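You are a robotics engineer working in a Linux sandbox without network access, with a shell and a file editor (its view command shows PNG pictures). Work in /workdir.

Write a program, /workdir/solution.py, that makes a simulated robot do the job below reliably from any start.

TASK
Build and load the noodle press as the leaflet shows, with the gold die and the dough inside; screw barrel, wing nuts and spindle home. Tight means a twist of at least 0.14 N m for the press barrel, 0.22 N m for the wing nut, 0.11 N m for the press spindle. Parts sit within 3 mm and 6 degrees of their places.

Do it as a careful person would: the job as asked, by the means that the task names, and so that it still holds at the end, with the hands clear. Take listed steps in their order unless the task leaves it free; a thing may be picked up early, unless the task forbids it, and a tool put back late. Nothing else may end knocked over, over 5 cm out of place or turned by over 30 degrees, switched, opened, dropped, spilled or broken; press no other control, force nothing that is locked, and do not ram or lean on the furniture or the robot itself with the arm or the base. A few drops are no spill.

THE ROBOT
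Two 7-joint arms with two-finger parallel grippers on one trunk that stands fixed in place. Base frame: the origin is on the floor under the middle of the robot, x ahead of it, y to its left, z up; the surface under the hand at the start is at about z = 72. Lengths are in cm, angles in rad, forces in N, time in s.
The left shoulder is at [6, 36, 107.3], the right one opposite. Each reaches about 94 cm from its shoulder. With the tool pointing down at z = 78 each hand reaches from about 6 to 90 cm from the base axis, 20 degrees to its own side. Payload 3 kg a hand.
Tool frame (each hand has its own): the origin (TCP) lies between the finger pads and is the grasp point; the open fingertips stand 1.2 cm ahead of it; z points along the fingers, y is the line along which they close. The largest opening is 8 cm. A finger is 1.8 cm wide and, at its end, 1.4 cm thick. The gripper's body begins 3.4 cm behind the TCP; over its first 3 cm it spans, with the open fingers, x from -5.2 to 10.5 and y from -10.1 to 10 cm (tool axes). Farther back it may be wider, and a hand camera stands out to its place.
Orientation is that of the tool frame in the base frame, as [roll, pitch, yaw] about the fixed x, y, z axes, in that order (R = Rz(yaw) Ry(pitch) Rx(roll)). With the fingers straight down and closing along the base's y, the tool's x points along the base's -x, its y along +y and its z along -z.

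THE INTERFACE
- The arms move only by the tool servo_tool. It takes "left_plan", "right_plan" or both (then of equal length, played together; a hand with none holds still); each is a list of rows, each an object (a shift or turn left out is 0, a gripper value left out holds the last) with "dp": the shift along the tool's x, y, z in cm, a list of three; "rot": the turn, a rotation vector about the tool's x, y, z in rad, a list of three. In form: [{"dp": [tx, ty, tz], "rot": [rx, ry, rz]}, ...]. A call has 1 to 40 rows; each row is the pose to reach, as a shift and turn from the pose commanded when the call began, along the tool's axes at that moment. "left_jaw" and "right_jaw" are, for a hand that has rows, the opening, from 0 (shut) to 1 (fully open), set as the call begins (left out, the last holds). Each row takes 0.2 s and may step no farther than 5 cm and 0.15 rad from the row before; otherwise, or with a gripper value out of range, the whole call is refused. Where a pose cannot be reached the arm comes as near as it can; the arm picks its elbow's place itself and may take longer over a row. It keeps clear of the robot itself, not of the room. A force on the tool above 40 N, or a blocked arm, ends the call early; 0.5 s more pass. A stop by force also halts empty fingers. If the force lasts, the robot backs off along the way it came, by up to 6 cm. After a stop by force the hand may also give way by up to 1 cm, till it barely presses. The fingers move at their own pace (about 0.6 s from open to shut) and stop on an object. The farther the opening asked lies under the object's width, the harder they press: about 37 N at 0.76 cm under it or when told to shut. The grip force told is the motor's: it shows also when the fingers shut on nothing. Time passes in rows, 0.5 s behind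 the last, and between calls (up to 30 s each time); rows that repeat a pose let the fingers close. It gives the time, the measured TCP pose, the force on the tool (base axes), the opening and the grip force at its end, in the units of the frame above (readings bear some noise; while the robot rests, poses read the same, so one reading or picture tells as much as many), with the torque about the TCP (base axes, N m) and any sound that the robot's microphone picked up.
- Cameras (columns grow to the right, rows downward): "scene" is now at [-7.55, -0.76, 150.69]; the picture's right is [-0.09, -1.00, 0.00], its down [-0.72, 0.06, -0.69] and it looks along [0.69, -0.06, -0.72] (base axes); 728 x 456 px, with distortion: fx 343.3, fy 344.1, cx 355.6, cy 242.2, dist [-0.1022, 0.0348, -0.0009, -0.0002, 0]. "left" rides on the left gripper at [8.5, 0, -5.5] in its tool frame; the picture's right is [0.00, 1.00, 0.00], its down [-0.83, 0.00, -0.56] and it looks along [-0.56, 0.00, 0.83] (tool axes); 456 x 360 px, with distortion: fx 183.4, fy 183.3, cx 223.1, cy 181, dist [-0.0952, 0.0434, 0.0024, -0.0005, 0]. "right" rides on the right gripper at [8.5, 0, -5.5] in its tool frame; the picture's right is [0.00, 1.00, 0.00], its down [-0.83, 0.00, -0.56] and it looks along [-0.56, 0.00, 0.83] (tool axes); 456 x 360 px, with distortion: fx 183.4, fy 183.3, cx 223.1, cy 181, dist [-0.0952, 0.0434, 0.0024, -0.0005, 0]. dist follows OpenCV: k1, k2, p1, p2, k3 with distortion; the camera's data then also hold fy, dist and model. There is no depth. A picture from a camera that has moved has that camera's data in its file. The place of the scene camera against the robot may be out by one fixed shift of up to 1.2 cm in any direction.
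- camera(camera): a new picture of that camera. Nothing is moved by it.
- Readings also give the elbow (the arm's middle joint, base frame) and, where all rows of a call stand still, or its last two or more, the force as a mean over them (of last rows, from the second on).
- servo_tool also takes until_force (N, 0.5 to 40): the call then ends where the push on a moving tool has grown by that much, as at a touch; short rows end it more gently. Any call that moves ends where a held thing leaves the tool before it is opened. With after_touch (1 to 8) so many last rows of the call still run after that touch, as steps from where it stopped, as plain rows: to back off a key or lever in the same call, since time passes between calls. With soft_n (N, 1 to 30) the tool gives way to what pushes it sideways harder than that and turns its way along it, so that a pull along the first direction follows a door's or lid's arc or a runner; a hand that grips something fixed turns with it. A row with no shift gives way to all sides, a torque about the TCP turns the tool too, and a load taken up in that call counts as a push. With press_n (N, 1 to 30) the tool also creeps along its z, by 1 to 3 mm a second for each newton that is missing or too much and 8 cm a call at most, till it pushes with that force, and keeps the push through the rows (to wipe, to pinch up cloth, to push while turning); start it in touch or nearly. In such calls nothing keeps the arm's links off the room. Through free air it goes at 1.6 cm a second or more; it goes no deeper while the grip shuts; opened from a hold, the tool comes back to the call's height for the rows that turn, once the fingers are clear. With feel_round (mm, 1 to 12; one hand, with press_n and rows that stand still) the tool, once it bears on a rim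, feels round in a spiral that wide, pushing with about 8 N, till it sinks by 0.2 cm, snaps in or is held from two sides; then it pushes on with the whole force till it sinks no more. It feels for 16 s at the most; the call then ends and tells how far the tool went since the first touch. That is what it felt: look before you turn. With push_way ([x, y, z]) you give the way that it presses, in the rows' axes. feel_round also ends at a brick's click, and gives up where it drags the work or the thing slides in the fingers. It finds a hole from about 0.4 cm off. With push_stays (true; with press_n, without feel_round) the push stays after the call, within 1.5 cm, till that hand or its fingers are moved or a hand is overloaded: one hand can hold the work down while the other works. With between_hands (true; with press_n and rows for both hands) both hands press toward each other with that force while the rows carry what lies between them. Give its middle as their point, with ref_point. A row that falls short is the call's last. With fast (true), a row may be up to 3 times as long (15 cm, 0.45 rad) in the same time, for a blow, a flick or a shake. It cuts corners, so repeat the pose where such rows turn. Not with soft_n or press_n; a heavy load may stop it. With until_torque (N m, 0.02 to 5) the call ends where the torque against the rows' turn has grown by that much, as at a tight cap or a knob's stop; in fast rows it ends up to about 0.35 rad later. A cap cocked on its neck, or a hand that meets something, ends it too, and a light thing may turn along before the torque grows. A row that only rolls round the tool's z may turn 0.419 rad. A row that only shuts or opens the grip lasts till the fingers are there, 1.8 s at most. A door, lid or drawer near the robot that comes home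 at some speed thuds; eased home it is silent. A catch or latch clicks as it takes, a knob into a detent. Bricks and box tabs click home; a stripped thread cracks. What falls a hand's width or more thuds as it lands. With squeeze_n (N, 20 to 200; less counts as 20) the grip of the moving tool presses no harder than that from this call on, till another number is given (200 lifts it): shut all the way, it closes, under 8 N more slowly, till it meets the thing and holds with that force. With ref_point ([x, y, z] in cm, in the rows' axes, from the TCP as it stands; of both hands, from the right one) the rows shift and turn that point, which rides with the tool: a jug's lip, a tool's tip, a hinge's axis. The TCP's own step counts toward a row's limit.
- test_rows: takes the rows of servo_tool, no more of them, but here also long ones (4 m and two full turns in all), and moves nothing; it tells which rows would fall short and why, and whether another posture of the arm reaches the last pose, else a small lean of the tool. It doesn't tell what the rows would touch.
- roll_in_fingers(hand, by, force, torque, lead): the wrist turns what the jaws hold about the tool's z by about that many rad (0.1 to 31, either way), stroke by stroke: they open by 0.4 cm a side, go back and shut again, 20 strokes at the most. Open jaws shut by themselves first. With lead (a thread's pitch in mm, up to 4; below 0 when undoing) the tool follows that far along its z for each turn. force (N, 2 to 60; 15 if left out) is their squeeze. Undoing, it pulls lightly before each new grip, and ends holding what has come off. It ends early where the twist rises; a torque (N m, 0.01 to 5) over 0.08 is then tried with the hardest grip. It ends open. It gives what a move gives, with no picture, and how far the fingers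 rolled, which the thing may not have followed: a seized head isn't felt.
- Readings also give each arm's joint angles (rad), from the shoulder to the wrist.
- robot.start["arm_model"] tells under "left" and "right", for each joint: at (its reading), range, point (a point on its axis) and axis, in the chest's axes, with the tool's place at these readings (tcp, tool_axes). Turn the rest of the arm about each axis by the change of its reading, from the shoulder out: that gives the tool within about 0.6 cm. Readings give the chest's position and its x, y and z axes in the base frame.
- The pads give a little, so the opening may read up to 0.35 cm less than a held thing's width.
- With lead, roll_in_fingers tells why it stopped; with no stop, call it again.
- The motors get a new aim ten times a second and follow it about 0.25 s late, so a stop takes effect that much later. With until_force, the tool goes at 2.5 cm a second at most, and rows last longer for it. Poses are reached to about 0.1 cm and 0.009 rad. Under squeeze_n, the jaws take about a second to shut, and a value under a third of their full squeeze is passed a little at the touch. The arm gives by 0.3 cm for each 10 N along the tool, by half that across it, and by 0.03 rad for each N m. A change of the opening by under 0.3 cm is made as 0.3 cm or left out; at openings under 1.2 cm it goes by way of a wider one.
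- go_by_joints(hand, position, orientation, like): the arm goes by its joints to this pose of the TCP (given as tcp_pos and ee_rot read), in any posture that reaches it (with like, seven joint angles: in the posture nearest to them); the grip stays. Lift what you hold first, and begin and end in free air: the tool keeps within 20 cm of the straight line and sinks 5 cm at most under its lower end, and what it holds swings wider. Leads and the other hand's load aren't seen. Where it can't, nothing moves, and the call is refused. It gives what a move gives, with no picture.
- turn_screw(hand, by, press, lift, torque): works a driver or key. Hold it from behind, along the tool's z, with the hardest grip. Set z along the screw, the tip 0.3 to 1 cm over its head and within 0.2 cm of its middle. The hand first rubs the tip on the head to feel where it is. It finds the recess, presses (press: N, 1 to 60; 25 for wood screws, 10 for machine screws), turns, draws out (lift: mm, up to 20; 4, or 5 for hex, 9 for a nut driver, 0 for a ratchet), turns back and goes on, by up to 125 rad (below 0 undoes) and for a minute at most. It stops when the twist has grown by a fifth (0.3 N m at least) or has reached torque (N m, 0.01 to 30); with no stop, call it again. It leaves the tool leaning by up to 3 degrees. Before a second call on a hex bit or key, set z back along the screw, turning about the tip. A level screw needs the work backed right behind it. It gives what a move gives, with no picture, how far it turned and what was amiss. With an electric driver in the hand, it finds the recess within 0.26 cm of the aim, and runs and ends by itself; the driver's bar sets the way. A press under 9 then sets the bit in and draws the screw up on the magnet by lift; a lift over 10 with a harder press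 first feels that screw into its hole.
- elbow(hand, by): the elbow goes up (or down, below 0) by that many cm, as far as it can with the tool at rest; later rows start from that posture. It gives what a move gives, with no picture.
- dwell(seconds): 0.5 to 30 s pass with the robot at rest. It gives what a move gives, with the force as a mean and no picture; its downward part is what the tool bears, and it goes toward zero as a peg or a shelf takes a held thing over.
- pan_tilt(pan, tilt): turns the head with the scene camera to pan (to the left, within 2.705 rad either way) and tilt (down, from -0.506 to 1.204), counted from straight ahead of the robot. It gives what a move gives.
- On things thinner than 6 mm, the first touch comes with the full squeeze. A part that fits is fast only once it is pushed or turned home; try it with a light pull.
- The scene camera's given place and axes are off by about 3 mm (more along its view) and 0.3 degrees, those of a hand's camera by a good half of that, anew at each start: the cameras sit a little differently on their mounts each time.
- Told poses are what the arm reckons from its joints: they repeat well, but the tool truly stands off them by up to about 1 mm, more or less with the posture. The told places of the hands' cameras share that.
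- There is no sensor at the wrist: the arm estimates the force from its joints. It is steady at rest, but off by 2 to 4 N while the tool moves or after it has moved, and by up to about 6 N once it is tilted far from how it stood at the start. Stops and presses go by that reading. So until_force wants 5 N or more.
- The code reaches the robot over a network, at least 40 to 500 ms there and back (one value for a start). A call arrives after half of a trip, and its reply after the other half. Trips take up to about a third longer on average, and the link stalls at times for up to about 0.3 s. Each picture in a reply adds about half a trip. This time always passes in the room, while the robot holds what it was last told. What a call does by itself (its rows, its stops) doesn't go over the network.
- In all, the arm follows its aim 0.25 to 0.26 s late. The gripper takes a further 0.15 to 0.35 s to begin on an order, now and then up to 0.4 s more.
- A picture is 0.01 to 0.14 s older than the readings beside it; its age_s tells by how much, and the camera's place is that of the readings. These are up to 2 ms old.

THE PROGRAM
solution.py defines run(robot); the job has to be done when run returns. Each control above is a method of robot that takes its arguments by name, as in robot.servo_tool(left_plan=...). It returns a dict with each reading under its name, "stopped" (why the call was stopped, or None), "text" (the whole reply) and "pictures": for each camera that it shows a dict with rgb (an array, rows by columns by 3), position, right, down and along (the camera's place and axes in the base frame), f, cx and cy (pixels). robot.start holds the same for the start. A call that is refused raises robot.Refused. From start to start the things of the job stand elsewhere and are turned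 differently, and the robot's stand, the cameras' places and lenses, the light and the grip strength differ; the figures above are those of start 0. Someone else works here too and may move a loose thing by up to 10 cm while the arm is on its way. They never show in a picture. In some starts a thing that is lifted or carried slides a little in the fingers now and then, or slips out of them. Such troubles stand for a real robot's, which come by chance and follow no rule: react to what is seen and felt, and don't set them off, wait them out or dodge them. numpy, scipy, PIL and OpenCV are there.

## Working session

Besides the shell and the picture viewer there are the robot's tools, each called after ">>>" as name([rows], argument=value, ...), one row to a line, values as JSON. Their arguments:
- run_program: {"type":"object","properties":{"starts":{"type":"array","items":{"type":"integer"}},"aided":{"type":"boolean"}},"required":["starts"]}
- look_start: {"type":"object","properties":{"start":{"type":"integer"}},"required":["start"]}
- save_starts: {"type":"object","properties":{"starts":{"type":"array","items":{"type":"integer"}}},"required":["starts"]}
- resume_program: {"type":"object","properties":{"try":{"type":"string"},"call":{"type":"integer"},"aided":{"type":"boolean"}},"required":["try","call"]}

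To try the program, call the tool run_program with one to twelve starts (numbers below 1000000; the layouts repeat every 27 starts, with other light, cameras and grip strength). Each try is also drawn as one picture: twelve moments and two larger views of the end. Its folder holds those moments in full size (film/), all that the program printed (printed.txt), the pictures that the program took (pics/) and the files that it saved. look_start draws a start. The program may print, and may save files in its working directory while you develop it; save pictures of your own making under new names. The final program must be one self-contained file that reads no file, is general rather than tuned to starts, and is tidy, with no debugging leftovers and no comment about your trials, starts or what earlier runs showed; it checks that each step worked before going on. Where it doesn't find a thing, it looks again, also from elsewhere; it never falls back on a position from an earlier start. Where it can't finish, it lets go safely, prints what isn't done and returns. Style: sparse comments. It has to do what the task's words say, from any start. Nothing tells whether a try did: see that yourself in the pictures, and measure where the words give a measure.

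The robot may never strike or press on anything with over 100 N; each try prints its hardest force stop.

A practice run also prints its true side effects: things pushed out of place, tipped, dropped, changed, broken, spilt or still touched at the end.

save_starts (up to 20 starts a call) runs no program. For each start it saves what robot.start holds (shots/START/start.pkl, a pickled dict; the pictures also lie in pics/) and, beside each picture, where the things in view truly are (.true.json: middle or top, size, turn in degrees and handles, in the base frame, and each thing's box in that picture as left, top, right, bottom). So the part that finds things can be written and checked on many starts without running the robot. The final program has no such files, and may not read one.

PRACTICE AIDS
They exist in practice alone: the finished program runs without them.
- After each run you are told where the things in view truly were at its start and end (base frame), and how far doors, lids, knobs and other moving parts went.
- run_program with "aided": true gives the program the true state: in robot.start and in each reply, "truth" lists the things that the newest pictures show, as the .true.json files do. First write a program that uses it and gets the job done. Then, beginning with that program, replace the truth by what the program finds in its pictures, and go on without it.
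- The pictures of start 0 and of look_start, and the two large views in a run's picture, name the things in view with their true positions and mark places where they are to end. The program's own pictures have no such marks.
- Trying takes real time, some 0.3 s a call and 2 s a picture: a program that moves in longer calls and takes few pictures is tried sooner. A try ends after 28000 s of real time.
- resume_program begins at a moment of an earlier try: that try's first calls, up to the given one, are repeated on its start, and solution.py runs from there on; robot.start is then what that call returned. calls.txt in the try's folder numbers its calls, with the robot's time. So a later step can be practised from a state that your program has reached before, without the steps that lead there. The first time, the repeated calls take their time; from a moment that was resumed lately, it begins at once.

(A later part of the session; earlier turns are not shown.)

```bash
cd /workdir; cat src/40_planning.py
```

```text
# ---------------------------------------------------------------- choosing grasps and resting places

FIXED = ('board', 'rails', 'block', 'leaflet', 'stand')
ROUND = ('cup', 'die', 'barrel', 'dough', 'piston', 'spindle')
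BARS = ('bridge', 'yoke')
STAND_LEEWAY = 4.3
STAND_CREEP = 0.13  # how far the stand may turn along when the barrel is tightened
SEAT_HEIGHT = {'cup': 2.8, 'bridge': 7.4, 'die': 8.1, 'barrel': 10.5, 'dough': 10.2, 'piston': 13.3, 'yoke': 16.2,
               'nut': 17.85, 'spindle': 18.0}

# axis: the part's axis along which the fingers close (None: across a round part); rise: the TCP above the anchor
Hold = namedtuple('Hold', 'axis anchor rise width opening use cost pinch', defaults=('', 0, False))
STANDING_HOLDS = {
    'cup': [Hold(None, (0, 0, 0), 1.0, 5.5, 7.4, 'seat')],
    'bridge': [Hold(Y, (x, 0, 0), 0.6, 5.8, 7.6, '', abs(x)) for x in (0, -2.5, 2.5, -4.5, 4.5)]
    + [Hold(Y, (0, y, 0), 0.65, 1.75, 2.5, 'seat', 0, True) for y in (-2.03, 2.03)],
    'die': [Hold(None, (0, 0, 0), 1.05, 3.6, 5.2, 'seat')],
    'barrel': [Hold(None, (0, 0, 0), 2.3, 4.0, 6.0, 'seat'), Hold(None, (0, 0, 0), 2.8, 5.3, 7.0, '', 9)],
    'dough': [Hold(None, (0, 0, 0), 0.8, 2.78, 4.6, 'seat')],
    'piston': [Hold(None, (0, 0, 0), 1.5, 1.68, 3.6, 'seat'), Hold(None, (0, 0, 0), 0.0, 3.2, 4.8, '', 4)],
    'yoke': [Hold(Y, (x, 0, 0), 0.8, 3.0, 4.6, 'seat' if abs(x) < 3 else '', abs(x)) for x in (0, -2.5, 2.5, -5, 5, -7, 7)],
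    'nut': [Hold(X, (0, 0, 0), 0.85, 3.8, 5.2, 'seat')],
    'spindle': [Hold(None, (0, 0, 2.35), 0.45, 4.2, 6.2, 'seat')],
}
LYING_HOLDS = {
    'cup': [Hold(None, (0, 0, 0.6), 0.2, 5.3, 7.4, 'tip up')],
    'bridge': [Hold(Z, (x, 0, -0.3), 2.0, 1.0, 3.0) for x in (-3.5, 3.5)],
    'die': [Hold(None, (0, 0, 0.3), 0.2, 3.6, 5.2, 'tip up')],
    'barrel': [Hold(None, (0, 0, 1.2), 0.2, 4.0, 6.2, 'tip up')],
    'dough': [Hold(None, (0, 0, 0.4), 0.1, 2.78, 4.6, 'tip up')],
    'piston': [Hold(None, (0, 0, 1.0), 0.1, 1.68, 3.8, 'tip up'), Hold(None, (0, 0, -0.7), 0.2, 3.2, 4.8, '', 2)],
    'yoke': [Hold(Z, (0, 0, 0), 1.0, 1.2, 3.2)],
    'nut': [Hold(Z, (0, 0, -0.25), 0.0, 1.56, 4.0), Hold(X, (0, 0, 0.75), 0.0, 3.7, 5.2, 'tip up', 3)],
    'spindle': [Hold(None, (0, 0, 2.45), 0.1, 4.2, 6.2, 'tip up', 1), Hold(None, (0, 0, 0.3), 0.4, 1.0, 3.4),
                Hold(Z, (0, 0, 2.35), 1.95, 1.6, 3.8, '', 6)],
}
Grasp = namedtuple('Grasp', 'hand T hold opening in_hand cost')
Move = namedtuple('Move', 'grasp place cost')


def standing(part):
    return abs(part.up[2]) > 0.7


def floor_height(points, world):
    """The height of the table, board or stand base under each point."""
    height = np.full(points.shape[:-1], TABLE)
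    for thing in world:
        if thing.kind in ('board', 'stand'):
            plate = thing.shape.solids[0]
            local = carry(plate.to_local @ inv(thing.T), points)
            top = carry(thing.T, plate.corners)[:, 2].max()
            height = np.where((np.abs(local[..., :2]) < plate.half[:2] + 0.1).all(-1), np.maximum(height, top), height)
    return height


def tip_room(T, openings, world):
    tips = np.concatenate([placed(T, paired(TIPS, o))[..., :3] for o in openings], -2)
    return (tips[..., 2] - floor_height(tips, world)).min(-1)


def bulk(hand, T):
    spare, _, arm = posture(hand, T)
    return spare, np.concatenate([placed(T, PALM), arm], -2)


def room(balls, world):
    """Clearance from the things and the table."""
    return np.minimum(clearance(balls, world), (balls[..., 2] - balls[..., 3]).min(-1) - TABLE)


def strain(hand, T, opening, world):
    """How awkward each tool pose is; infinite where it is out of reach or touches something."""
    cost = np.full(len(T), np.inf)
    spare, balls = bulk(hand, T)
    ok = np.flatnonzero(spare > 0)
    if len(ok):
        gap = room(balls[ok], world)
        fingers = placed(T[ok], paired(FINGER, np.broadcast_to(opening, len(T))[ok]))
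        play = clearance(fingers, [t for t in world if t.kind != 'board'])
        cost[ok] = np.where((gap < 0.3) | (play < 0.05), np.inf,
                            5 * (1.5 - gap).clip(0) + 25 * (0.8 - gap).clip(0) + 12 * (0.6 - play).clip(0)
                            + 2 * (2 - spare[ok]).clip(0))
    return cost


def grasp_poses(part, hold, pitches, turn_step, twists=(0,), backs=(0,)):
    """Tool poses for one hold, with the twist of the fingers against the part, the pitch and the shortfall."""
    axis = part.T[:3, 2]
    upward = axis * np.sign(axis[2]) if standing(part) else Z
    if hold.axis is None and standing(part):
        closings, twists = unit(across(level(np.arange(0, 2 * np.pi - 0.01, turn_step)), upward)), (0,)
    else:
        along = np.cross(Z, axis) if hold.axis is None else part.T[:3, :3] @ hold.axis
        closings = np.outer([1, -1], unit(across(along, upward)))
    index, twist, pitch, back = (a.ravel() for a in np.meshgrid(range(len(closings)), twists, pitches, backs))
    y = np.einsum('nij,nj->ni', turn(np.outer(twist, Z)), closings[index])
    z = np.einsum('nij,nj->ni', turn(y * pitch[:, None]), -unit(across(Z, y)))
    p = carry(part.T, np.array([hold.anchor], float)) + hold.rise * upward - back[:, None] * unit(across(z, Z))
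    return pose(p, np.stack([np.cross(y, z), y, z], -1)), twist, pitch, back


def grasps(part, world, hands, use=None, fine=False, most=40):
    """The workable grasps of a part, best first. With use, only those for seating it or for tipping it up."""
    found = []
    for hold in (STANDING_HOLDS if standing(part) else LYING_HOLDS)[part.kind]:
        if hold.use != use and (use or hold.pinch):
            continue
        pitches = np.radians([0] if use == 'seat' else [-51, -47, -43, 43, 47, 51] if use else
                             np.arange(-50, 51, 2.5 if fine else 12.5))
        twists = np.radians(np.arange(-45, 46, 3)) if fine and part.kind in ('nut', 'spindle') else (0,)
        T, twist, pitch, back = grasp_poses(part, hold, pitches, np.radians(3 if fine else 15), twists,
                                            (0, 0.5) if fine else (0,))
        opening = np.minimum(hold.opening + 1.5 * np.abs(twist), 8)
        lift = (0.08 - tip_room(T, (opening, hold.width), world)).clip(0)
        T[:, 2, 3] += lift
        anchor = carry(part.T, np.array([hold.anchor], float))[0]
        lowest_tip = placed(T, paired(TIPS, hold.width))[..., 2].min(-1)
        too_high = (lowest_tip - anchor[2] - max(0, hold.rise - 1.1) + 0.3).clip(0)
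        base = hold.cost + 4 * np.abs(pitch) * (not use) + 14 * np.abs(twist) + 8 * back + 3 * lift + 15 * too_high
        base += 0 if hold.axis is None or standing(part) else 40 * max(0, abs(part.up @ hold.axis) - 0.35)
        for tried in part.tried_grasps:
            base += 7 * (np.abs(T[:, :3, 1] @ tried[:3, 1]) > 0.93) * (T[:, :3, 2] @ tried[:3, 2] > 0.95) * (
                norm(T[:, :3, 3] - tried[:3, 3]) < 1.5)
        keep = np.flatnonzero((too_high < 0.55) & ((use != 'tip up') | (T[:, :3, 2] @ part.T[:3, 2] < 0)))
        for hand in hands:
            cost = base[keep] + strain(hand, T[keep], opening[keep], world)
            order = np.argsort(cost)[:min(most, np.isfinite(cost).sum())]
            if not len(order):
                continue
            way = shifted(T[keep[order], None], np.outer([0, 1.2, 2.5, 5], Z))
            wide = np.repeat(opening[keep[order], None], 4, 1)
            free = np.isfinite(strain(hand, way.reshape(-1, 4, 4), wide.ravel(), world)).reshape(-1, 4)
            free &= clearance(placed(way, PALM), [part]) > 0.1
            free &= hold.pinch | (clearance(placed(way, paired(FINGER, wide)), [part]) > -0.1)
            for i in order[free.all(1)]:
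                k = keep[i]
                gripped = pose(anchor) @ spin(twist[k]) @ pose(-anchor) @ part.T
                found.append(Grasp(hand, T[k], hold, opening[k], inv(T[k]) @ gripped, cost[i]))
    return sorted(found, key=lambda g: g.cost)


def any_grasps(part, world):
    found = grasps(part, world, SIDES)
    if not found or found[0].cost > 12:
        found = sorted(found + grasps(part, world, SIDES, fine=True), key=lambda g: g.cost)
    return found


def seats(kind, stand, stud=0.0):
    """The poses in which a part sits right on the stand."""
    turns = np.array([0, np.pi]) if kind in BARS else np.arange(48) * np.pi / 24
    return stand.T @ pose([stud, 0, SEAT_HEIGHT[kind]]) @ spin(turns)


def finished_press(stand):
    return [Thing(kind, seats(kind, stand)[0]) for kind in ('cup', 'bridge', 'barrel', 'yoke')]


def seat_strain(hand, in_hand, width, targets, world):
    """How awkward it is to bring the held part down to each target, as far as the fingers go."""
    T = targets @ inv(in_hand)
    things = [t for t in world if t.kind not in ('cup', 'die', 'barrel', 'dough', 'piston') or norm(t.p - targets[0, :3, 3]) > 8]
    rise = np.clip(95 - T[0, 2, 3], 1, 9)
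    return np.max([strain(hand, shifted(T, h * Z), width + 0.8, things) for h in (0.7, rise / 2, rise)], 0)


def seating_hands(kind, targets, world):
    """The hands that can best seat this kind of part."""
    sample = Thing(kind, targets[0])
    costs = dict.fromkeys(SIDES, np.inf)
    for hold, hand in itertools.product([h for h in STANDING_HOLDS[kind] if h.use == 'seat'], SIDES):
        for T in grasp_poses(sample, hold, [0], np.pi)[0]:
            costs[hand] = min(costs[hand], seat_strain(hand, inv(T) @ sample.T, hold.width, targets, world).min())
    if not np.isfinite(min(costs.values())):
        raise Trouble(f'no hand reaches the place of the {kind}')
    return [hand for hand in SIDES if costs[hand] < min(costs.values()) + 3]


def resting_poses(part, world, upright):
    """Where the part could be put down, and a cost for each pose."""
    headings = spin(np.arange(24) * np.pi / 12)
    R = part.T[:3, :3]
    if upright:
        R = turn(swing(R[:, 2], Z)) @ R
        headings = headings @ spin(-heading(R))
    elif part.kind == 'nut' and part.up[2] < -0.35:
        R = turn(swing(R[:, 1] * np.sign(R[2, 1]), Z)) @ R
    if part.kind == 'spindle' and upright:
        block = next(t for t in world if t.kind == 'block')
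        return shifted(headings @ pose(R=R), block.p + 4.0 * Z), np.zeros(24)
    board = next(t for t in world if t.kind == 'board')
    others = [t for t in world if t is not board]
    grid = np.array([(x, y, 0) for x in np.arange(-29, 29.1, 1.45) for y in np.arange(-12.5, 7, 1.3)])
    spots = carry(board.T, grid) - (part.shape.corners @ R.T)[:, 2].min() * Z
    spots = spots[clearance(np.c_[spots, np.full(len(spots), 2.0)][:, None], others) > 0]
    poses = shifted(headings @ pose(R=R), spots[:, None])
    hull = part.shape.hull[::2]
    outline = carry(poses[:, :1] if part.kind in ROUND and upright else poses, hull[(hull @ R.T)[:, 2] < 1.5])
    edge = (board.shape.solids[0].half[:2] - np.abs(carry(inv(board.T), outline))[..., :2]).min((-1, -2))
    gap = clearance(np.concatenate([outline, np.full(outline.shape[:-1] + (1,), 0.4)], -1), others)
    overhang = 3.5 if part.kind in BARS else -0.8
    cost = np.where((gap < 0.4) | (edge < -overhang), np.inf, 3 * (2.4 - gap).clip(0) + 2 * (1.5 - edge).clip(0))
    cost = np.broadcast_to(cost + 0.08 * norm(spots - part.p)[:, None], poses.shape[:2])
    return poses[np.isfinite(cost)], cost[np.isfinite(cost)]


def following_grasps(kind, T, use, world):
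    """The grasps for this use on a part resting at T, in the part's frame, with their openings."""
    sample, found = Thing(kind, T), []
    for hold in (STANDING_HOLDS if standing(sample) else LYING_HOLDS)[kind]:
        if hold.use == use and hold.anchor[0] == 0:
            G = grasp_poses(sample, hold, np.radians([-47, 47] if use == 'tip up' else [0]), np.pi / 2)[0]
            G[:, 2, 3] += (0.08 - tip_room(G, (hold.width,), [t for t in world if t.kind == 'board'])).clip(0)
            found += [(inv(T) @ g, hold.opening) for g in G if use == 'seat' or g[:3, 2] @ T[:3, 2] < 0 < g[2, 0]]
    return found


def place_strain(grasp, poses, world, slants):
    """Tool poses that put the held part down, if need be slanted toward how it was taken, and how awkward each is."""
    cost, best = np.full(len(poses), np.inf), poses.copy()
    level_poses, centre = poses @ inv(grasp.in_hand), poses[:, :3, 3]
    lean = swing(level_poses[:, :3, 2], -Z)
    for slant in slants:
        T = pose(centre + 0.7 * slant * Z, turn(unit(lean) * slant)) @ pose(-centre) @ level_poses
        drop = (0.03 - tip_room(T, (grasp.opening, grasp.hold.width), world)).clip(0)
        T[:, 2, 3] += drop
        here = strain(grasp.hand, T, grasp.opening, world) + 16 * slant + np.where(drop > 0.7, np.inf, 10 * drop)
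        best[here < cost], cost = T[here < cost], np.minimum(cost, here)
        if np.min(cost) < 2:
            break
    return best, cost + 3 * norm(lean)


def plan_move(part, world, options, upright, follow=None, future=()):
    """The best way to put the part down elsewhere. follow: the hands and the use of the grasp that is to come next."""
    later = [*world, *future]
    poses, base = resting_poses(part, later, upright) if options else ([], None)
    if not len(poses):
        return None
    nexts = list(itertools.product(follow[0], following_grasps(part.kind, poses[0], follow[1], world))) if follow else []
    if nexts:
        near = np.any([posture(hand, poses @ G)[0] > 0.5 for hand, (G, _) in nexts], 0)
        poses, base = poses[near], base[near]
    slants = (0, 0.13, 0.26) if upright and part.kind != 'spindle' else (0,)
    best, tried, after = None, [], np.full(len(poses), np.nan if nexts else 0.0)
    for grasp in options:
        if not len(poses) or len(tried) >= 10 or best and (grasp.cost > best.cost - 4 or len(tried) >= 4):
            break
        if any(g.hand == grasp.hand and g.hold is grasp.hold and g.T[2, :3] @ grasp.T[2, :3] > 0.995
               and (part.kind in ROUND and standing(part) or g.T[:3, 1] @ grasp.T[:3, 1] > 0.9) for g in tried):
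            continue
        tried.append(grasp)
        spare, roll, _ = posture(grasp.hand, poses @ inv(grasp.in_hand))
        cost = grasp.cost + base + 0.8 * np.abs(roll - posture(grasp.hand, grasp.T)[1])
        order = np.flatnonzero(spare > -1)[np.argsort(cost[spare > -1])][:1500]
        for batch in np.split(order, range(150, len(order), 300)):
            if not len(batch) or best and cost[batch[0]] > best.cost - 4:
                break
            new = batch[np.isnan(after[batch])]
            if len(new):
                after[new] = np.min([strain(hand, poses[new] @ G, opening, later) for hand, (G, opening) in nexts], 0)
            batch = batch[np.isfinite(after[batch])]
            if len(batch):
                T, total = place_strain(grasp, poses[batch], world, slants)
                total += cost[batch] + after[batch]
                if total.min() < (best.cost if best else np.inf):
                    best = Move(grasp, T[total.argmin()], total.min())
    return best


def plan_step(part, world, hands, targets, future=(), leeway=0):
    """The next thing to do with a part: a grasp to seat it (no place), or a move that brings that nearer."""
    if part.up[2] > 0.997 - 0.0003 * leeway and targets is not None:
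        for grasp in grasps(part, world, hands, 'seat')[:12]:
            if grasp.cost < 22 + leeway and np.isfinite(seat_strain(grasp.hand, grasp.in_hand, grasp.hold.width, targets, world)).any():
                return Move(grasp, None, grasp.cost)
    if part.up[2] < -0.7 or part.kind in BARS and not standing(part):
        return None
    if part.kind == 'spindle':
        hands = ['right' if next(t for t in world if t.kind == 'block').p[1] < 0 else 'left']
    if standing(part):
        upright, use = True, 'seat'
    else:
        move = plan_move(part, world, grasps(part, world, SIDES, 'tip up'), True, (hands, 'seat'), future)
        if move and move.cost < 30 + leeway:
            return move
        upright, use = False, 'tip up'
    options = any_grasps(part, world)
    return (plan_move(part, world, options, upright, (hands, use), future)
            or plan_move(part, world, options, upright, (list(SIDES), use), future))


def stand_strain(stand):
    """How hard it is for the right hand to work over the stand's middle, and for either hand over its studs."""
    def spare(hand, x, z):
        return posture(hand, tool(carry(stand.T @ spin(np.array([0, -STAND_CREEP])), np.array([[x, 0, z]]))[:, 0], 0.0))[0]

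    studs = min(np.max([spare(hand, x, 21) for hand in SIDES], 0).min() for x in (-POST, POST))
    return 25 * max(0, 1.0 - spare('right', 0, 23.5)[0]) + 25 * max(0, 0.45 - studs)


def displacement(T, home):
    """How far the stand is from its home, as a share of what is allowed."""
    turned = wrap(heading(T) - heading(home), np.pi) - STAND_CREEP / 2
    return max(norm((T - home)[:3, 3]) / STAND_LEEWAY, abs(turned) / 0.33)


def plan_shift(stand, home, world, part=None):
    """Plans to lift the stand by one post and slide it, so that it is in reach and the part can be grasped."""
    others = [t for t in world if t is not stand]
    options = grasps(part, [t for t in others if t is not part], SIDES, fine=True, most=700) if part else []
    balls = np.array([bulk(g.hand, g.T)[1] for g in options[:1500]])
    base = np.array([g.cost for g in options[:1500]])
    points = np.vstack([carry(t.T, t.shape.hull) for t in others if t.kind != 'board'])

    def gap_around(T):
        return clearance(np.c_[points, np.zeros(len(points))], [Thing('stand', T)])

    def slide(post, pivot, step):
        return pose(post + step, turn(swing(unit(post - pivot), unit(post + step - pivot)))) @ pose(-post)

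    def worth(T):
        moved = Thing('stand', T)
        cost = stand_strain(moved) + (displacement(T, home) > 1) * (6 if part else 30)
        if part:
            gap = clearance(balls, [moved]) if len(balls) else np.zeros(0)
            cost += np.min(base + 5 * (1.5 - gap).clip(0) + 25 * (0.9 - gap).clip(0) + 30 * (gap < 0.4), initial=99)
        return cost

    best, least, least_gap = None, worth(stand.T) - 3, min(0.6, gap_around(stand.T) - 0.1)
    for end in (-1, 1):
        post, pivot = carry(stand.T, np.array([[end * POST, 0, 15.2], [-end * 10, 0, 15.2]]))
        T = tool(post, np.arange(24) * np.pi / 12)
        grips = [(strain(hand, T, 3.2, others) + np.abs(posture(hand, T)[1] + 0.8) * 0.3, hand) for hand in SIDES]
        costs, hand = min(grips, key=lambda g: g[0].min())
        for dx, dy in itertools.product((0, -2, -4, -6), np.arange(-9, 9.1, 1.0)) if np.isfinite(costs.min()) else ():
            grip, (halfway, motion) = T[costs.argmin()], (slide(post, pivot, share * np.array([dx, dy, 0])) for share in (0.5, 1))
            if posture(hand, motion @ grip)[0] < 0.3 or min(gap_around(m @ stand.T) for m in (halfway, motion)) < least_gap:
                continue
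            cost = worth(motion @ stand.T) + 0.4 * abs(dy) + 1.2 * abs(dx)
            if cost < least:
                best, least = Move(Grasp(hand, grip, None, 3.2, inv(grip) @ stand.T, 0), motion @ grip, cost), cost
    return best



def plan_drag(bar, world):
    """Plans to draw a bar nearer with a fingertip in one of its end holes. Returns the hand and where it starts and ends."""
    best, least = None, np.inf
    yaw, slope, side = (a.ravel() for a in np.meshgrid(np.arange(24) * np.pi / 12, np.arange(0.4, 0.9, 0.1), (-0.3, 0, 0.3)))
    for hand, end, veer in itertools.product(SIDES, (-POST, POST), np.arange(-0.9, 1, 0.15)):
        hole = carry(bar.T, np.array([[end, 0, 0.55]]))[0]
        inward = np.arctan2(-36 * SIDES[hand] - hole[1], 6 - hole[0])
        start = tool(hole, yaw, np.cross(Z, level(inward + side)) * slope[:, None])
        tips = placed(start, paired(TIPS, 0.0))[..., :3]
        heights = np.sort(tips[..., 2], 1)
        start[:, :3, 3] += hole - tips[np.arange(len(tips)), tips[..., 2].argmin(1)]
        steps = np.outer([0, 2, 4, 6.5], level(inward + veer))
        cost = sum(strain(hand, shifted(start, step), 0.0, world) for step in (*steps, 4 * Z))
        cost += 10 * (0.7 - heights[:, 1] + heights[:, 0]).clip(0) + 3 * abs(veer) + 3 * slope
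        cost += 20 * (0.3 - clearance(np.c_[hole + steps, np.full(4, 1.9)], [t for t in world if t.kind != 'board'])).clip(0)
        if cost.min() < least:
            best, least = (hand, start[cost.argmin()], shifted(start[cost.argmin()], steps[-1])), cost.min()
    return best
```

```bash
cd /workdir; cat src/10_geometry.py src/20_shapes.py src/30_body.py; cat tmp/dev.py tmp/mkdev.sh tmp/x.py
```

```text
"""Builds and loads the noodle press. Lengths in cm, angles in rad, poses as 4 x 4 matrices in the base frame."""
import itertools
from collections import namedtuple
from functools import cached_property

import cv2
import numpy as np
from scipy.spatial.transform import Rotation

X, Y, Z = np.eye(3)
DOWN = np.diag([-1.0, 1.0, -1.0])
TABLE = 72.0


class Trouble(Exception):
    """A step did not work this time."""


# ---------------------------------------------------------------- geometry

def turn(vector):
    vector = np.asarray(vector, float)
    return Rotation.from_rotvec(vector.reshape(-1, 3)).as_matrix().reshape(vector.shape[:-1] + (3, 3))


def rotvec(R):
    return Rotation.from_matrix(R[..., :3, :3]).as_rotvec()


def pose(p=(0, 0, 0), R=np.eye(3)):
    p, R = np.asarray(p, float), np.asarray(R, float)
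    T = np.zeros(np.broadcast_shapes(p.shape[:-1], R.shape[:-2]) + (4, 4))
    T[..., :3, :3], T[..., :3, 3], T[..., 3, 3] = R, p, 1
    return T


def inv(T):
    return np.linalg.inv(T)


def carry(T, points):
    return points @ np.swapaxes(T[..., :3, :3], -1, -2) + T[..., None, :3, 3]


def shifted(T, by):
    return pose(T[..., :3, 3] + by, T[..., :3, :3])


def spin(angle):
    return pose(R=turn(np.multiply.outer(angle, Z)))


def dot(a, b):
    return np.sum(a * b, -1)


def norm(v):
    return np.linalg.norm(v, axis=-1)


def unit(v):
    return v / np.maximum(norm(v), 1e-9)[..., None]


def across(v, axis):
    return v - dot(v, axis)[..., None] * axis


def level(angle):
    return np.stack([np.cos(angle), np.sin(angle), np.zeros_like(angle, float)], -1)


def wrap(angle, period=2 * np.pi):
    return (angle + period / 2) % period - period / 2


def swing(a, b):
    """Rotation vector of the shortest turn from direction a to direction b."""
    axis = np.cross(a, b)
    axis = np.where(norm(axis)[..., None] > 1e-6, axis, np.cross(a, [0.6, 0.8, 0]))
    return unit(axis) * np.arccos(np.clip(dot(a, b), -1, 1))[..., None]


def heading(T):
    return np.arctan2(T[..., 1, 0], T[..., 0, 0])


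def tool(p, yaw, lean=(0, 0, 0)):
    return pose(p, turn(lean) @ turn(np.multiply.outer(yaw, Z)) @ DOWN)


# ---------------------------------------------------------------- shapes of the kit

class Solid:
    """A convex prism along its frame's z; a round one may taper."""

    def __init__(self, outline, z0, z1, frame=pose(), taper=1.0, is_round=False):
        outline = np.asarray(outline, float)
        low = np.c_[outline * taper, np.full(len(outline), z0)]
        high = np.c_[outline, np.full(len(outline), z1)]
        sides = unit(np.cross(np.roll(high, -1, 0) - high, high - low))
        edges = []
        for i in range(len(outline)):
            j = (i + 1) % len(outline)
            edges += [(high[i], high[j], sides[i], Z, True), (low[i], low[j], sides[i], -Z, True),
                      (low[j], high[j], sides[i], sides[j], not is_round)]
        self.edges = [(*carry(frame, np.array(e[:2])), frame[:3, :3] @ e[2], frame[:3, :3] @ e[3], e[4]) for e in edges]
        self.normals = np.vstack([sides, Z, -Z]) @ frame[:3, :3].T
        self.offsets = dot(self.normals, carry(frame, np.vstack([high, high[0], low[0]])))
        self.corners = carry(frame, np.vstack([low, high]))
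        lo, hi = high.min(0) - [0, 0, z1 - z0], high.max(0)
        self.to_local, self.half, self.is_round = inv(frame @ pose((lo + hi) / 2)), (hi - lo) / 2, is_round

    def inside(self, count):
        middle = self.corners.mean(0)
        rim = (self.corners + np.multiply.outer([0, 0.25, 0.5, 0.75], np.roll(self.corners, 1, 0) - self.corners)).reshape(-1, 3)
        return middle + 0.7 * (rim[::1 + len(rim) // count] - middle)

    def distance(self, points):
        q = np.abs(carry(self.to_local, points))
        q = np.c_[np.hypot(q[:, 0], q[:, 1]), q[:, 2]] - self.half[1:] if self.is_round else q - self.half
        return norm(np.maximum(q, 0)) + np.minimum(q.max(1), 0)

    def hides(self, points, eye, grown):
        gap = points @ self.normals.T - self.offsets - grown
        rate = (eye - points) @ self.normals.T
        t = -gap / np.where(np.abs(rate) < 1e-9, 1e-9, rate)
        return np.where(rate < -1e-9, t, 0).max(1).clip(0) < np.where(rate < -1e-9, 1, t).min(1)


def ring(r, n=24):
    return r * level(np.arange(n) * 2 * np.pi / n)[:, :2]


def disc(r, z0, z1, x=0.0, r0=None):
    return Solid(ring(r * 1.005), z0, z1, pose([x, 0, 0]), (r0 or r) / r, True)


def slab(sx, sy, z0, z1, x=0.0, y=0.0):
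    return Solid(np.array([[1, 1], [-1, 1], [-1, -1], [1, -1]]) * [sx / 2, sy / 2], z0, z1, pose([x, y, 0]))


def mouth(r, z, x=0.0, facing=1):
    """The edge of a hole in a flat face."""
    points = np.c_[ring(r * 1.015, 12) + [x, 0], np.full(12, z)]
    return [(a, b, facing * Z, facing * Z, True) for a, b in zip(points, np.roll(points, -1, 0))]


class Shape:
    def __init__(self, solids, mouths=(), spacing=0.4, tinted=1):
        self.solids = solids
        rows = []
        for a, b, n1, n2, sharp in sum([s.edges for s in solids] + list(mouths), []):
            count = max(1, round(norm(b - a) / spacing))
            for k in range(count):
                rows.append([*(a + (b - a) * (k + 0.5) / count), *unit(b - a), *n1, *n2, sharp, norm(b - a) / count])
        rows = np.array(rows)
        self.points, self.tangents, self.faces1, self.faces2 = (rows[:, i:i + 3] for i in (0, 3, 6, 9))
        self.sharp, self.lengths = rows[:, 12] > 0, rows[:, 13]
        self.corners = np.vstack([s.corners for s in solids])
        self.radius = norm(self.corners).max()
        self.core = np.vstack([solid.inside(33 // tinted) for solid in solids[:tinted]])
        chosen, gap = [], np.full(len(rows), 9.0)
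        while gap.max() > 1.0:
            chosen.append(self.points[gap.argmax()])
            gap = np.minimum(gap, norm(self.points - chosen[-1]))
        self.hull = np.array(chosen)


def wing(side):
    outline = np.array([(0.7, 0.2), (1.1, 0.3), (1.9, 1.1), (1.9, 2.1), (1.2, 2.1), (0.7, 1.2)]) - [0, 1.05]
    return Solid(outline, -0.17, 0.17, spin(np.pi * (side < 0)) @ pose(R=turn(X * np.pi / 2)))


def holes(r, z0, z1, xs=(0,)):
    return [mouth(r, z, x, facing) for x in xs for z, facing in ((z0, -1), (z1, 1))]


POST = 7.0
SHAPES = {
    'board': Shape([slab(63.9, 29.9, -0.6, 0)], spacing=2),
    'rails': Shape([slab(0.96, 15.9, 0, 1.2, x) for x in (-4.5, 4.5)], spacing=1),
    'block': Shape([slab(5, 5, 0, 2.75)], [mouth(0.69, 2.75)]),
    'leaflet': Shape([slab(44, 19.3, 0, 0.5, y=9.3),
                      Solid([(22, 30), (-22, 30), (-22, 0), (22, 0)], -0.3, 0.4, pose(R=turn(X * 1.1)))], spacing=3),
    'stand': Shape([slab(19.92, 10.92, 0, 1.2)]
                   + [disc(r, z0, z1, x) for x in (-POST, POST)
                      for r, z0, z1 in ((0.93, 1.2, 6.55), (0.64, 6.55, 15.55), (0.36, 15.55, 18.25))],
                   [mouth(2.87, 1.2)], spacing=0.6),
    'cup': Shape([disc(2.86, -1.85, 1.75, r0=2.5)], [mouth(2.58, 1.75)]),
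    'bridge': Shape([slab(17.56, 5.78, -0.8, 0.15), disc(2.16, 0.15, 0.75)],
                    [mouth(1.85, 0.75), *holes(0.71, -0.8, 0.15, (-POST, POST))], spacing=0.6),
    'die': Shape([disc(1.76, -0.5, 0.42)]),
    'ribbon die': Shape([disc(1.76, -0.5, 0.42)]),
    'barrel': Shape([disc(2.65, -2.9, -1.65), disc(2.04, -1.65, 2.87)], [mouth(1.77, 2.87), mouth(2.2, -2.9, facing=-1)], tinted=2),
    'dough': Shape([disc(1.43, -1.55, 1.4)]),
    'piston': Shape([disc(1.6, -1.45, -0.5), disc(0.87, -0.5, 1.38)]),
    'yoke': Shape([slab(17.54, 2.97, -0.6, 0.55)], holes(0.46, -0.6, 0.55, (-POST, POST)) + holes(0.63, -0.6, 0.55), spacing=0.6),
    'nut': Shape([disc(0.8, -1.05, 0.06), wing(1), wing(-1)], holes(0.4, -1.05, 0.06), spacing=0.3, tinted=3),
    'spindle': Shape([Solid(ring(2.24, 6)[:, ::-1] * [-1, 1], 1.58, 3.1), disc(0.52, -3.1, 1.58)]),
    'elbow room': Shape([disc(6, -2, 2)], spacing=3),
    'pads': Shape([slab(1.73, 0.92, -0.47, 1.04, y=y) for y in (-4.46, 4.46)], spacing=0.2),
    'finger': Shape([slab(1.8, 1.45, -0.5, 1.1, y=0.68),
                     Solid([(1.4, 0.1), (0.9, -0.4), (2.1, -3.5), (3.7, -3.5), (3.0, -1.5)], -0.95, 0.95, pose(R=np.array([Y, Z, X]).T))]),
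}


class Thing:
    def __init__(self, kind, T):
        self.kind, self.shape, self.T = kind, SHAPES[kind], T
        self.tried_grasps = []

    @property
    def p(self):
        return self.T[:3, 3]

    @property
    def up(self):
        """The vertical in the thing's own axes."""
        return self.T[2, :3]


def clearance(balls, things):
    """The least gap between each set of balls (x, y, z, r) and the things."""
    flat = balls.reshape(-1, 4)
    gaps = np.full(len(flat), 3.0)
    for thing in things:
        corners = carry(thing.T, thing.shape.corners)
        near = np.flatnonzero(flat[:, 2] - flat[:, 3] < corners[:, 2].max() + 3)
        outside = np.maximum(corners.min(0) - flat[near, :3], flat[near, :3] - corners.max(0)).max(1)
        near = near[outside < flat[near, 3] + 3]
        if len(near):
            local = carry(inv(thing.T), flat[near, :3])
            for solid in thing.shape.solids:
                gaps[near] = np.minimum(gaps[near], solid.distance(local) - flat[near, 3])
    return gaps.reshape(balls.shape[:-1]).min(-1)


# ---------------------------------------------------------------- the arm's reach and bulk

SIDES = {'right': 1, 'left': -1}
UPPER_ARM, FOREARM, WRIST_OFFSET, WRIST_BACK = 32.66, 39.28, 8.8, 20.7
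ROLL_RANGE = (-3.45, 1.9)
TIP = 1.25
PALM = np.array([(0, y, z, r) for y in np.linspace(-8.3, 8.3, 9) for z, r in ((-5.3, 2.0), (-8.0, 2.3))]
                + [(x, y, -4.3, 0.9) for x in (-1, 1) for y in (-9.2, 9.2)]
                + [(-3.7, 0, -6, 2), (9.4, 0, -6.2, 1.9), (3.5, 0, -8.8, 1), (5.3, 0, -8, 1), (7.1, 0, -7.2, 1)]
                + [(0, 0, z, 4.6) for z in (-13, -16.5, -20.5, -25)] + [(0, y, -12.7, 2.6) for y in (-6.5, 6.5)])
FINGER = np.array([(x, y, z, 0.45) for x in (-0.45, 0.45) for y in (0.45, 0.95) for z in (0.8, 0.0)]
                  + [(0, 1.1, -1.2, 0.95), (0, 1.6, -2.5, 1.05)])
TIPS = np.array([(x, y, TIP, 0) for x in (-0.9, 0.9) for y in (0, 1.4)])


def paired(balls, opening):
    """Both fingers' balls at each opening."""
    one = balls + np.multiply.outer(np.asarray(opening) / 2, [0, 1, 0, 0])[..., None, :]
    return np.concatenate([one, one * [1, -1, 1, 1]], -2)


def placed(T, balls):
    centres = carry(T, balls[..., :3])
    return np.concatenate([centres, np.broadcast_to(balls[..., 3:], centres.shape[:-1] + (1,))], -1)


def posture(hand, T):
    """For tool poses: the reach to spare, the last joint's angle and the balls of wrist and forearm."""
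    side = SIDES[hand]
    shoulder = np.array([6, -36 * side, 107.3])
    x, z = T[..., :3, 0], T[..., :3, 2]
    joint = T[..., :3, 3] - WRIST_BACK * z
    back = unit(across(shoulder - joint, z))
    for settled in (False, True):
        wrist = joint + WRIST_OFFSET * back
        span, line = norm(wrist - shoulder), unit(wrist - shoulder)
        bend = np.arccos(np.clip((span ** 2 + FOREARM ** 2 - UPPER_ARM ** 2) / (2 * span * FOREARM), -1, 1)) + 0.21
        forearm = np.cos(bend)[..., None] * line - np.sin(bend)[..., None] * unit(across(Z, line))
        if not settled:
            back = -unit(across(forearm + line, z))
    in_plane = np.hypot(dot(line, back), dot(line, z))
    pitch = np.arctan2(-dot(line, back), dot(line, z)) - np.arccos(np.clip(np.cos(bend) / in_plane, -1, 1))
    roll = wrap(side * np.arctan2(dot(np.cross(back, x), z), dot(back, x)) + 0.785) - 0.785
    spare = np.minimum.reduce([UPPER_ARM + FOREARM - 0.15 - span, 10 * (pitch + 0.45),
                               10 * (roll - ROLL_RANGE[0]), 10 * (ROLL_RANGE[1] - roll)])
    inner = side * np.cross(z, back)
    links = [(wrist - b * back + i * inner - f * forearm, r) for b, i, f, r in (
        (4.4, 0, 0, 5.0), (0, 0, 0, 5.4), (0, 4, 0, 5.6), (0, 8, 0, 5.2), (0, 8.5, 6, 3.6), (0, 8.5, 11, 3.4),
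        (0, 6, 17, 4.4), (0, 0, 23, 6.2), (0, 0, 31, 6.2))]
    balls = np.stack([np.concatenate([c, np.full(c.shape[:-1] + (1,), r)], -1) for c, r in links], -2)
    return spare, roll, balls




# ---- development only
import pickle, time, traceback
NAMES={'press bridge':'bridge','round-hole die':'die','ribbon die':'ribbon die','noodle cup':'cup','noodle dough roll':'dough','piston':'piston','press yoke':'yoke','press barrel':'barrel','wing nut':'nut','press spindle':'spindle','press stand':'stand','noodle press kit board':'board'}
_print=print
_LOG=open('log.txt','w')
def log(*a): _print(*a,file=_LOG,flush=True)
def print(*a): log('!!',*a); _print(*a)
DEV=dict(log=[],truth=[],cell=None,calls=0)
np.set_printoptions(precision=2,suppress=True,linewidth=200)
def tl(r):
    T=r.get('truth') or []
    return T['things'] if isinstance(T,dict) else T
class Spy:
    def __init__(s,robot): s._r=robot; s.start=robot.start; s.Refused=robot.Refused
    def __getattr__(s,n):
        f=getattr(s._r,n)
        def g(**k):
            DEV['calls']+=1
            r=f(**k)
            if n!='camera':
                hs=[h for h in SIDES if h+'_plan' in k or k.get('hand')==h]
                DEV.setdefault('readings',[]).append(dict(call=DEV['calls'],name=n,time=r['time'],stopped=r.get('stopped'),opts={a:(len(b) if a.endswith('_plan') else b) for a,b in k.items()},hand=hs[0] if hs else None,
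                    **({a:r[hs[0]+'_'+a] for a in ('tcp_pos','ee_rot','joint angles','elbow','contact_force','ft_torque','opening','grasp_force')} if hs else {})))
            if n=='camera': DEV['last']=r
            elif r.get('stopped') and 'as much as was asked' not in r['stopped']: log('   > stop:',r['stopped'][:200])
            elif 'out of reach' in r.get('text',''): log('   >',[x[:200] for x in r['text'].split('\n') if 'out of reach' in x])
            if 'heard' in r.get('text',''): log('   >',[x[:100] for x in r['text'].split('\n') if 'heard' in x])
            return r
        return g
_look=Hand.look
def look(s):
    v=_look(s); L=tl(DEV['last']); p=dict(v.picture); p['png']=cv2.imencode('.png',p.pop('rgb'))[1]
    for t in L:
        DEV['truth']=[o for o in DEV['truth'] if o['name']!=t['name'] or (t['name']=='wing nut' and any(o is q for q in L))]+[t]
    DEV['log'].append(dict(hand=s.name,pic=p,truth=L,T=s.T,opening=s.opening,call=DEV['calls'],notes=[],lens=s.lens.__dict__,
        world=[(t.kind,t.T.copy()) for t in s.cell.obstacles()],load=s.load and (s.load.kind,s.load.T.copy())))
    return v
Hand.look=look
def note(tag,kind,value,thing=None,*more):
    out='%4d #%d v%d %s %s %.2f'%(DEV['cell'].reply['time'],DEV['calls'],len(DEV['log'])-1,tag,kind,value)
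    if thing is not None:
        out+=' %s t%.0f'%(thing.p,np.degrees(np.arccos(np.clip(thing.T[2,2],-1,1))))
        if kind in BARS+('stand',): out+=' y%.1f'%np.degrees(heading(thing.T))
        T=[t for t in DEV['truth'] if NAMES.get(t['name'])==kind]
        if T and tag not in('lower','felt','move'):
            t=min(T,key=lambda t:norm(thing.p-t['centre'])); e=thing.p-t['centre']
            out+=' ERR %s t%d'%(e[:2] if kind=='stand' else e,t.get('tilt',-1))+(' y%d'%t.get('yaw',0) if kind in BARS+('stand','nut','spindle') else '')
        if DEV['log']: DEV['log'][-1]['notes'].append((tag,kind,thing.T.copy()))
    log(out,*[('%.2f'%m if isinstance(m,float) else 'hold%s'%((m.anchor,m.width,m.use),) if isinstance(m,Hold) else m) for m in more])
_init=Cell.__init__
def init(s,robot): _init(s,robot); DEV['cell']=s
Cell.__init__=init
_run=run
def run(robot):
    try: _run(Spy(robot))
    except Exception: print(traceback.format_exc()[-1500:])
    pickle.dump(DEV['log'],open('log.pkl','wb')); pickle.dump(DEV.get('readings'),open('readings.pkl','wb'))
    _print('end at %d s'%DEV['cell'].reply['time'])
_install=install
def install(cell,kind,stud):
    pack=lambda L:[(t.kind,t.T.copy()) for t in L]
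    DEV.setdefault('states',{})[DEV['calls']]=dict(step=(kind,stud),fixed=pack(cell.fixed),built=pack(cell.built),loose=pack(cell.loose),stand=cell.stand.T.copy(),home=cell.home,
        hands={n:(h.parked,dict(h.lens.__dict__)) for n,h in cell.hands.items()})
    pickle.dump(DEV['states'],open('states.pkl','wb'))
    log('== %s at call %d'%(kind,DEV['calls']))
    return _install(cell,kind,stud)
cd /workdir; cat src/[0-8]*.py tmp/dev.py $1 > solution.py; python3 -m pyflakes solution.py 2>/dev/null; python3 -c "import ast;ast.parse(open('solution.py').read())"
def from_truth(L,y0=None):
    st=[t for t in L if t['name']=='noodle press kit board']
    y0=st[0]['centre'][1] if st else -3.0 if y0 is None else y0
    q=spin(-np.pi/2)[:3,:3]
    W=[Thing('board',pose([73,y0,72.6],q)),Thing('rails',pose([78,y0+21.5,72.6],q)),Thing('block',pose([82.5,y0-26,72.6],q))]
    if not any(t['name']=='press stand' for t in L): W.append(Thing('stand',pose([77.5,y0,72.6],q)))
    for t in L:
        if 'leaflet' in t['name']: W.append(Thing('leaflet',pose([*t['centre'][:2],72],turn(Z*np.radians(t['yaw'])))@pose([0,-9.65,0])))
        k=NAMES.get(t['name'])
        if k in (None,'board') or 'yaw' not in t: continue
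        c=np.array(t['centre'],float); yaw=np.radians(t['yaw']); tl=np.radians(t['tilt'])
        if k in (None,'board'): continue
        R=turn(Z*yaw)
        if k=='stand': c[2]=72.6
        elif t['tilt']>45:
            R=R@turn(X*tl)
            if k=='nut' and t['tilt']==90 and t['foot_top_z'][1]-t['foot_top_z'][0]>2.5: R=R@turn(Z*0.35)
        elif t['tilt']>0:
            if k in('yoke','bridge'): R=R@turn(Y*tl) if t['tilt']<10 or k=='bridge' and 0 else R@turn(X*tl)
            else:
                d=np.array([(c[0]-73)/15,(c[1]-y0)/32]); o=np.zeros(3); i=np.abs(d).argmax(); o[i]=np.sign(d[i])
                R=turn(np.cross(Z,o)*tl)@R
        W.append(Thing(k,pose(c,R)))
    return W

def truth_cell(robot):
    cell=Cell(robot); L=list(tl(robot.start))
    for n,h in cell.hands.items():
        calibrate([View(robot.start['pictures'][n],h.T,h.opening,h.lens)])
    W=from_truth(L); DEV['truth']=L
    cell.fixed=[t for t in W if t.kind in FIXED[:4]]; cell.stand=[t for t in W if t.kind=='stand'][0]; cell.home=cell.stand.T.copy()
    cell.loose=[t for t in W if t.kind not in FIXED]
    return cell
def tr(h,name):
    h.look(); return [(t['centre'],t['yaw'],t['tilt']) for t in tl(DEV['last']) if NAMES.get(t['name'])==name]
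def dough_test(cell):
    h=cell.hands['right']; d=cell.known('dough')
    for k in range(6):
        G=grasps(d,cell.obstacles(d),['right'],'seat')
        for t in d.tried_grasps: G=[g for g in G if abs(g.T[:3,1]@t[:3,1])<0.95] or G
        g=G[0]; d.tried_grasps.append(g.T)
        h.go(shifted(g.T,4*Z),4.6); c=tr(h,'dough')[0]
        T=shifted(g.T,(np.array(c[0])-d.p)*[1,1,0]+np.random.default_rng(k).normal(size=3)*[.07,.07,0]); h.settle(shifted(T,3*Z)); h.touch_down(T,8,0.45)
        try: pinch_dough(h,True)
        except Trouble as e: log(e)
        T=h.T; h.rise(1.0); F=[]
        for i in range(4):
            h.line(shifted(T,np.array([.6*(-1)**i,0,1.0]))@spin(.3*(-1)**i)); cell.reply=cell.robot.dwell(seconds=3); F.append('%.2f/%.1f'%(h.opening,h.reading('grasp_force')))
        h.line(shifted(T,1.0*Z)); e=tr(h,'dough')
        log('HOLD',c[1],*F,e); h.line(shifted(T,0.05*Z),0.3); h.set_jaw(4.6); h.rise(4)
def run(robot):
    try:
        cell=truth_cell(Spy(robot))
        if cell.home[1,3]>1:
            for n,h in cell.hands.items(): h.go(aimed(np.array([69,22*-SIDES[n],105]),0,.42),8); calibrate([h.look()]) 
            cell.loose=[t for t in cell.loose if t.kind!='yoke']; cell.search_near('yoke',np.array([89.7,13.7,73]),4)
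            move_aside(cell,cell.known('bridge'))
            move_aside(cell,cell.known('yoke'))
        else: dough_test(cell)
    except Exception: print(traceback.format_exc()[-1500:])
    pickle.dump(DEV['log'],open('log.pkl','wb')); pickle.dump(DEV.get('readings'),open('readings.pkl','wb'))
```

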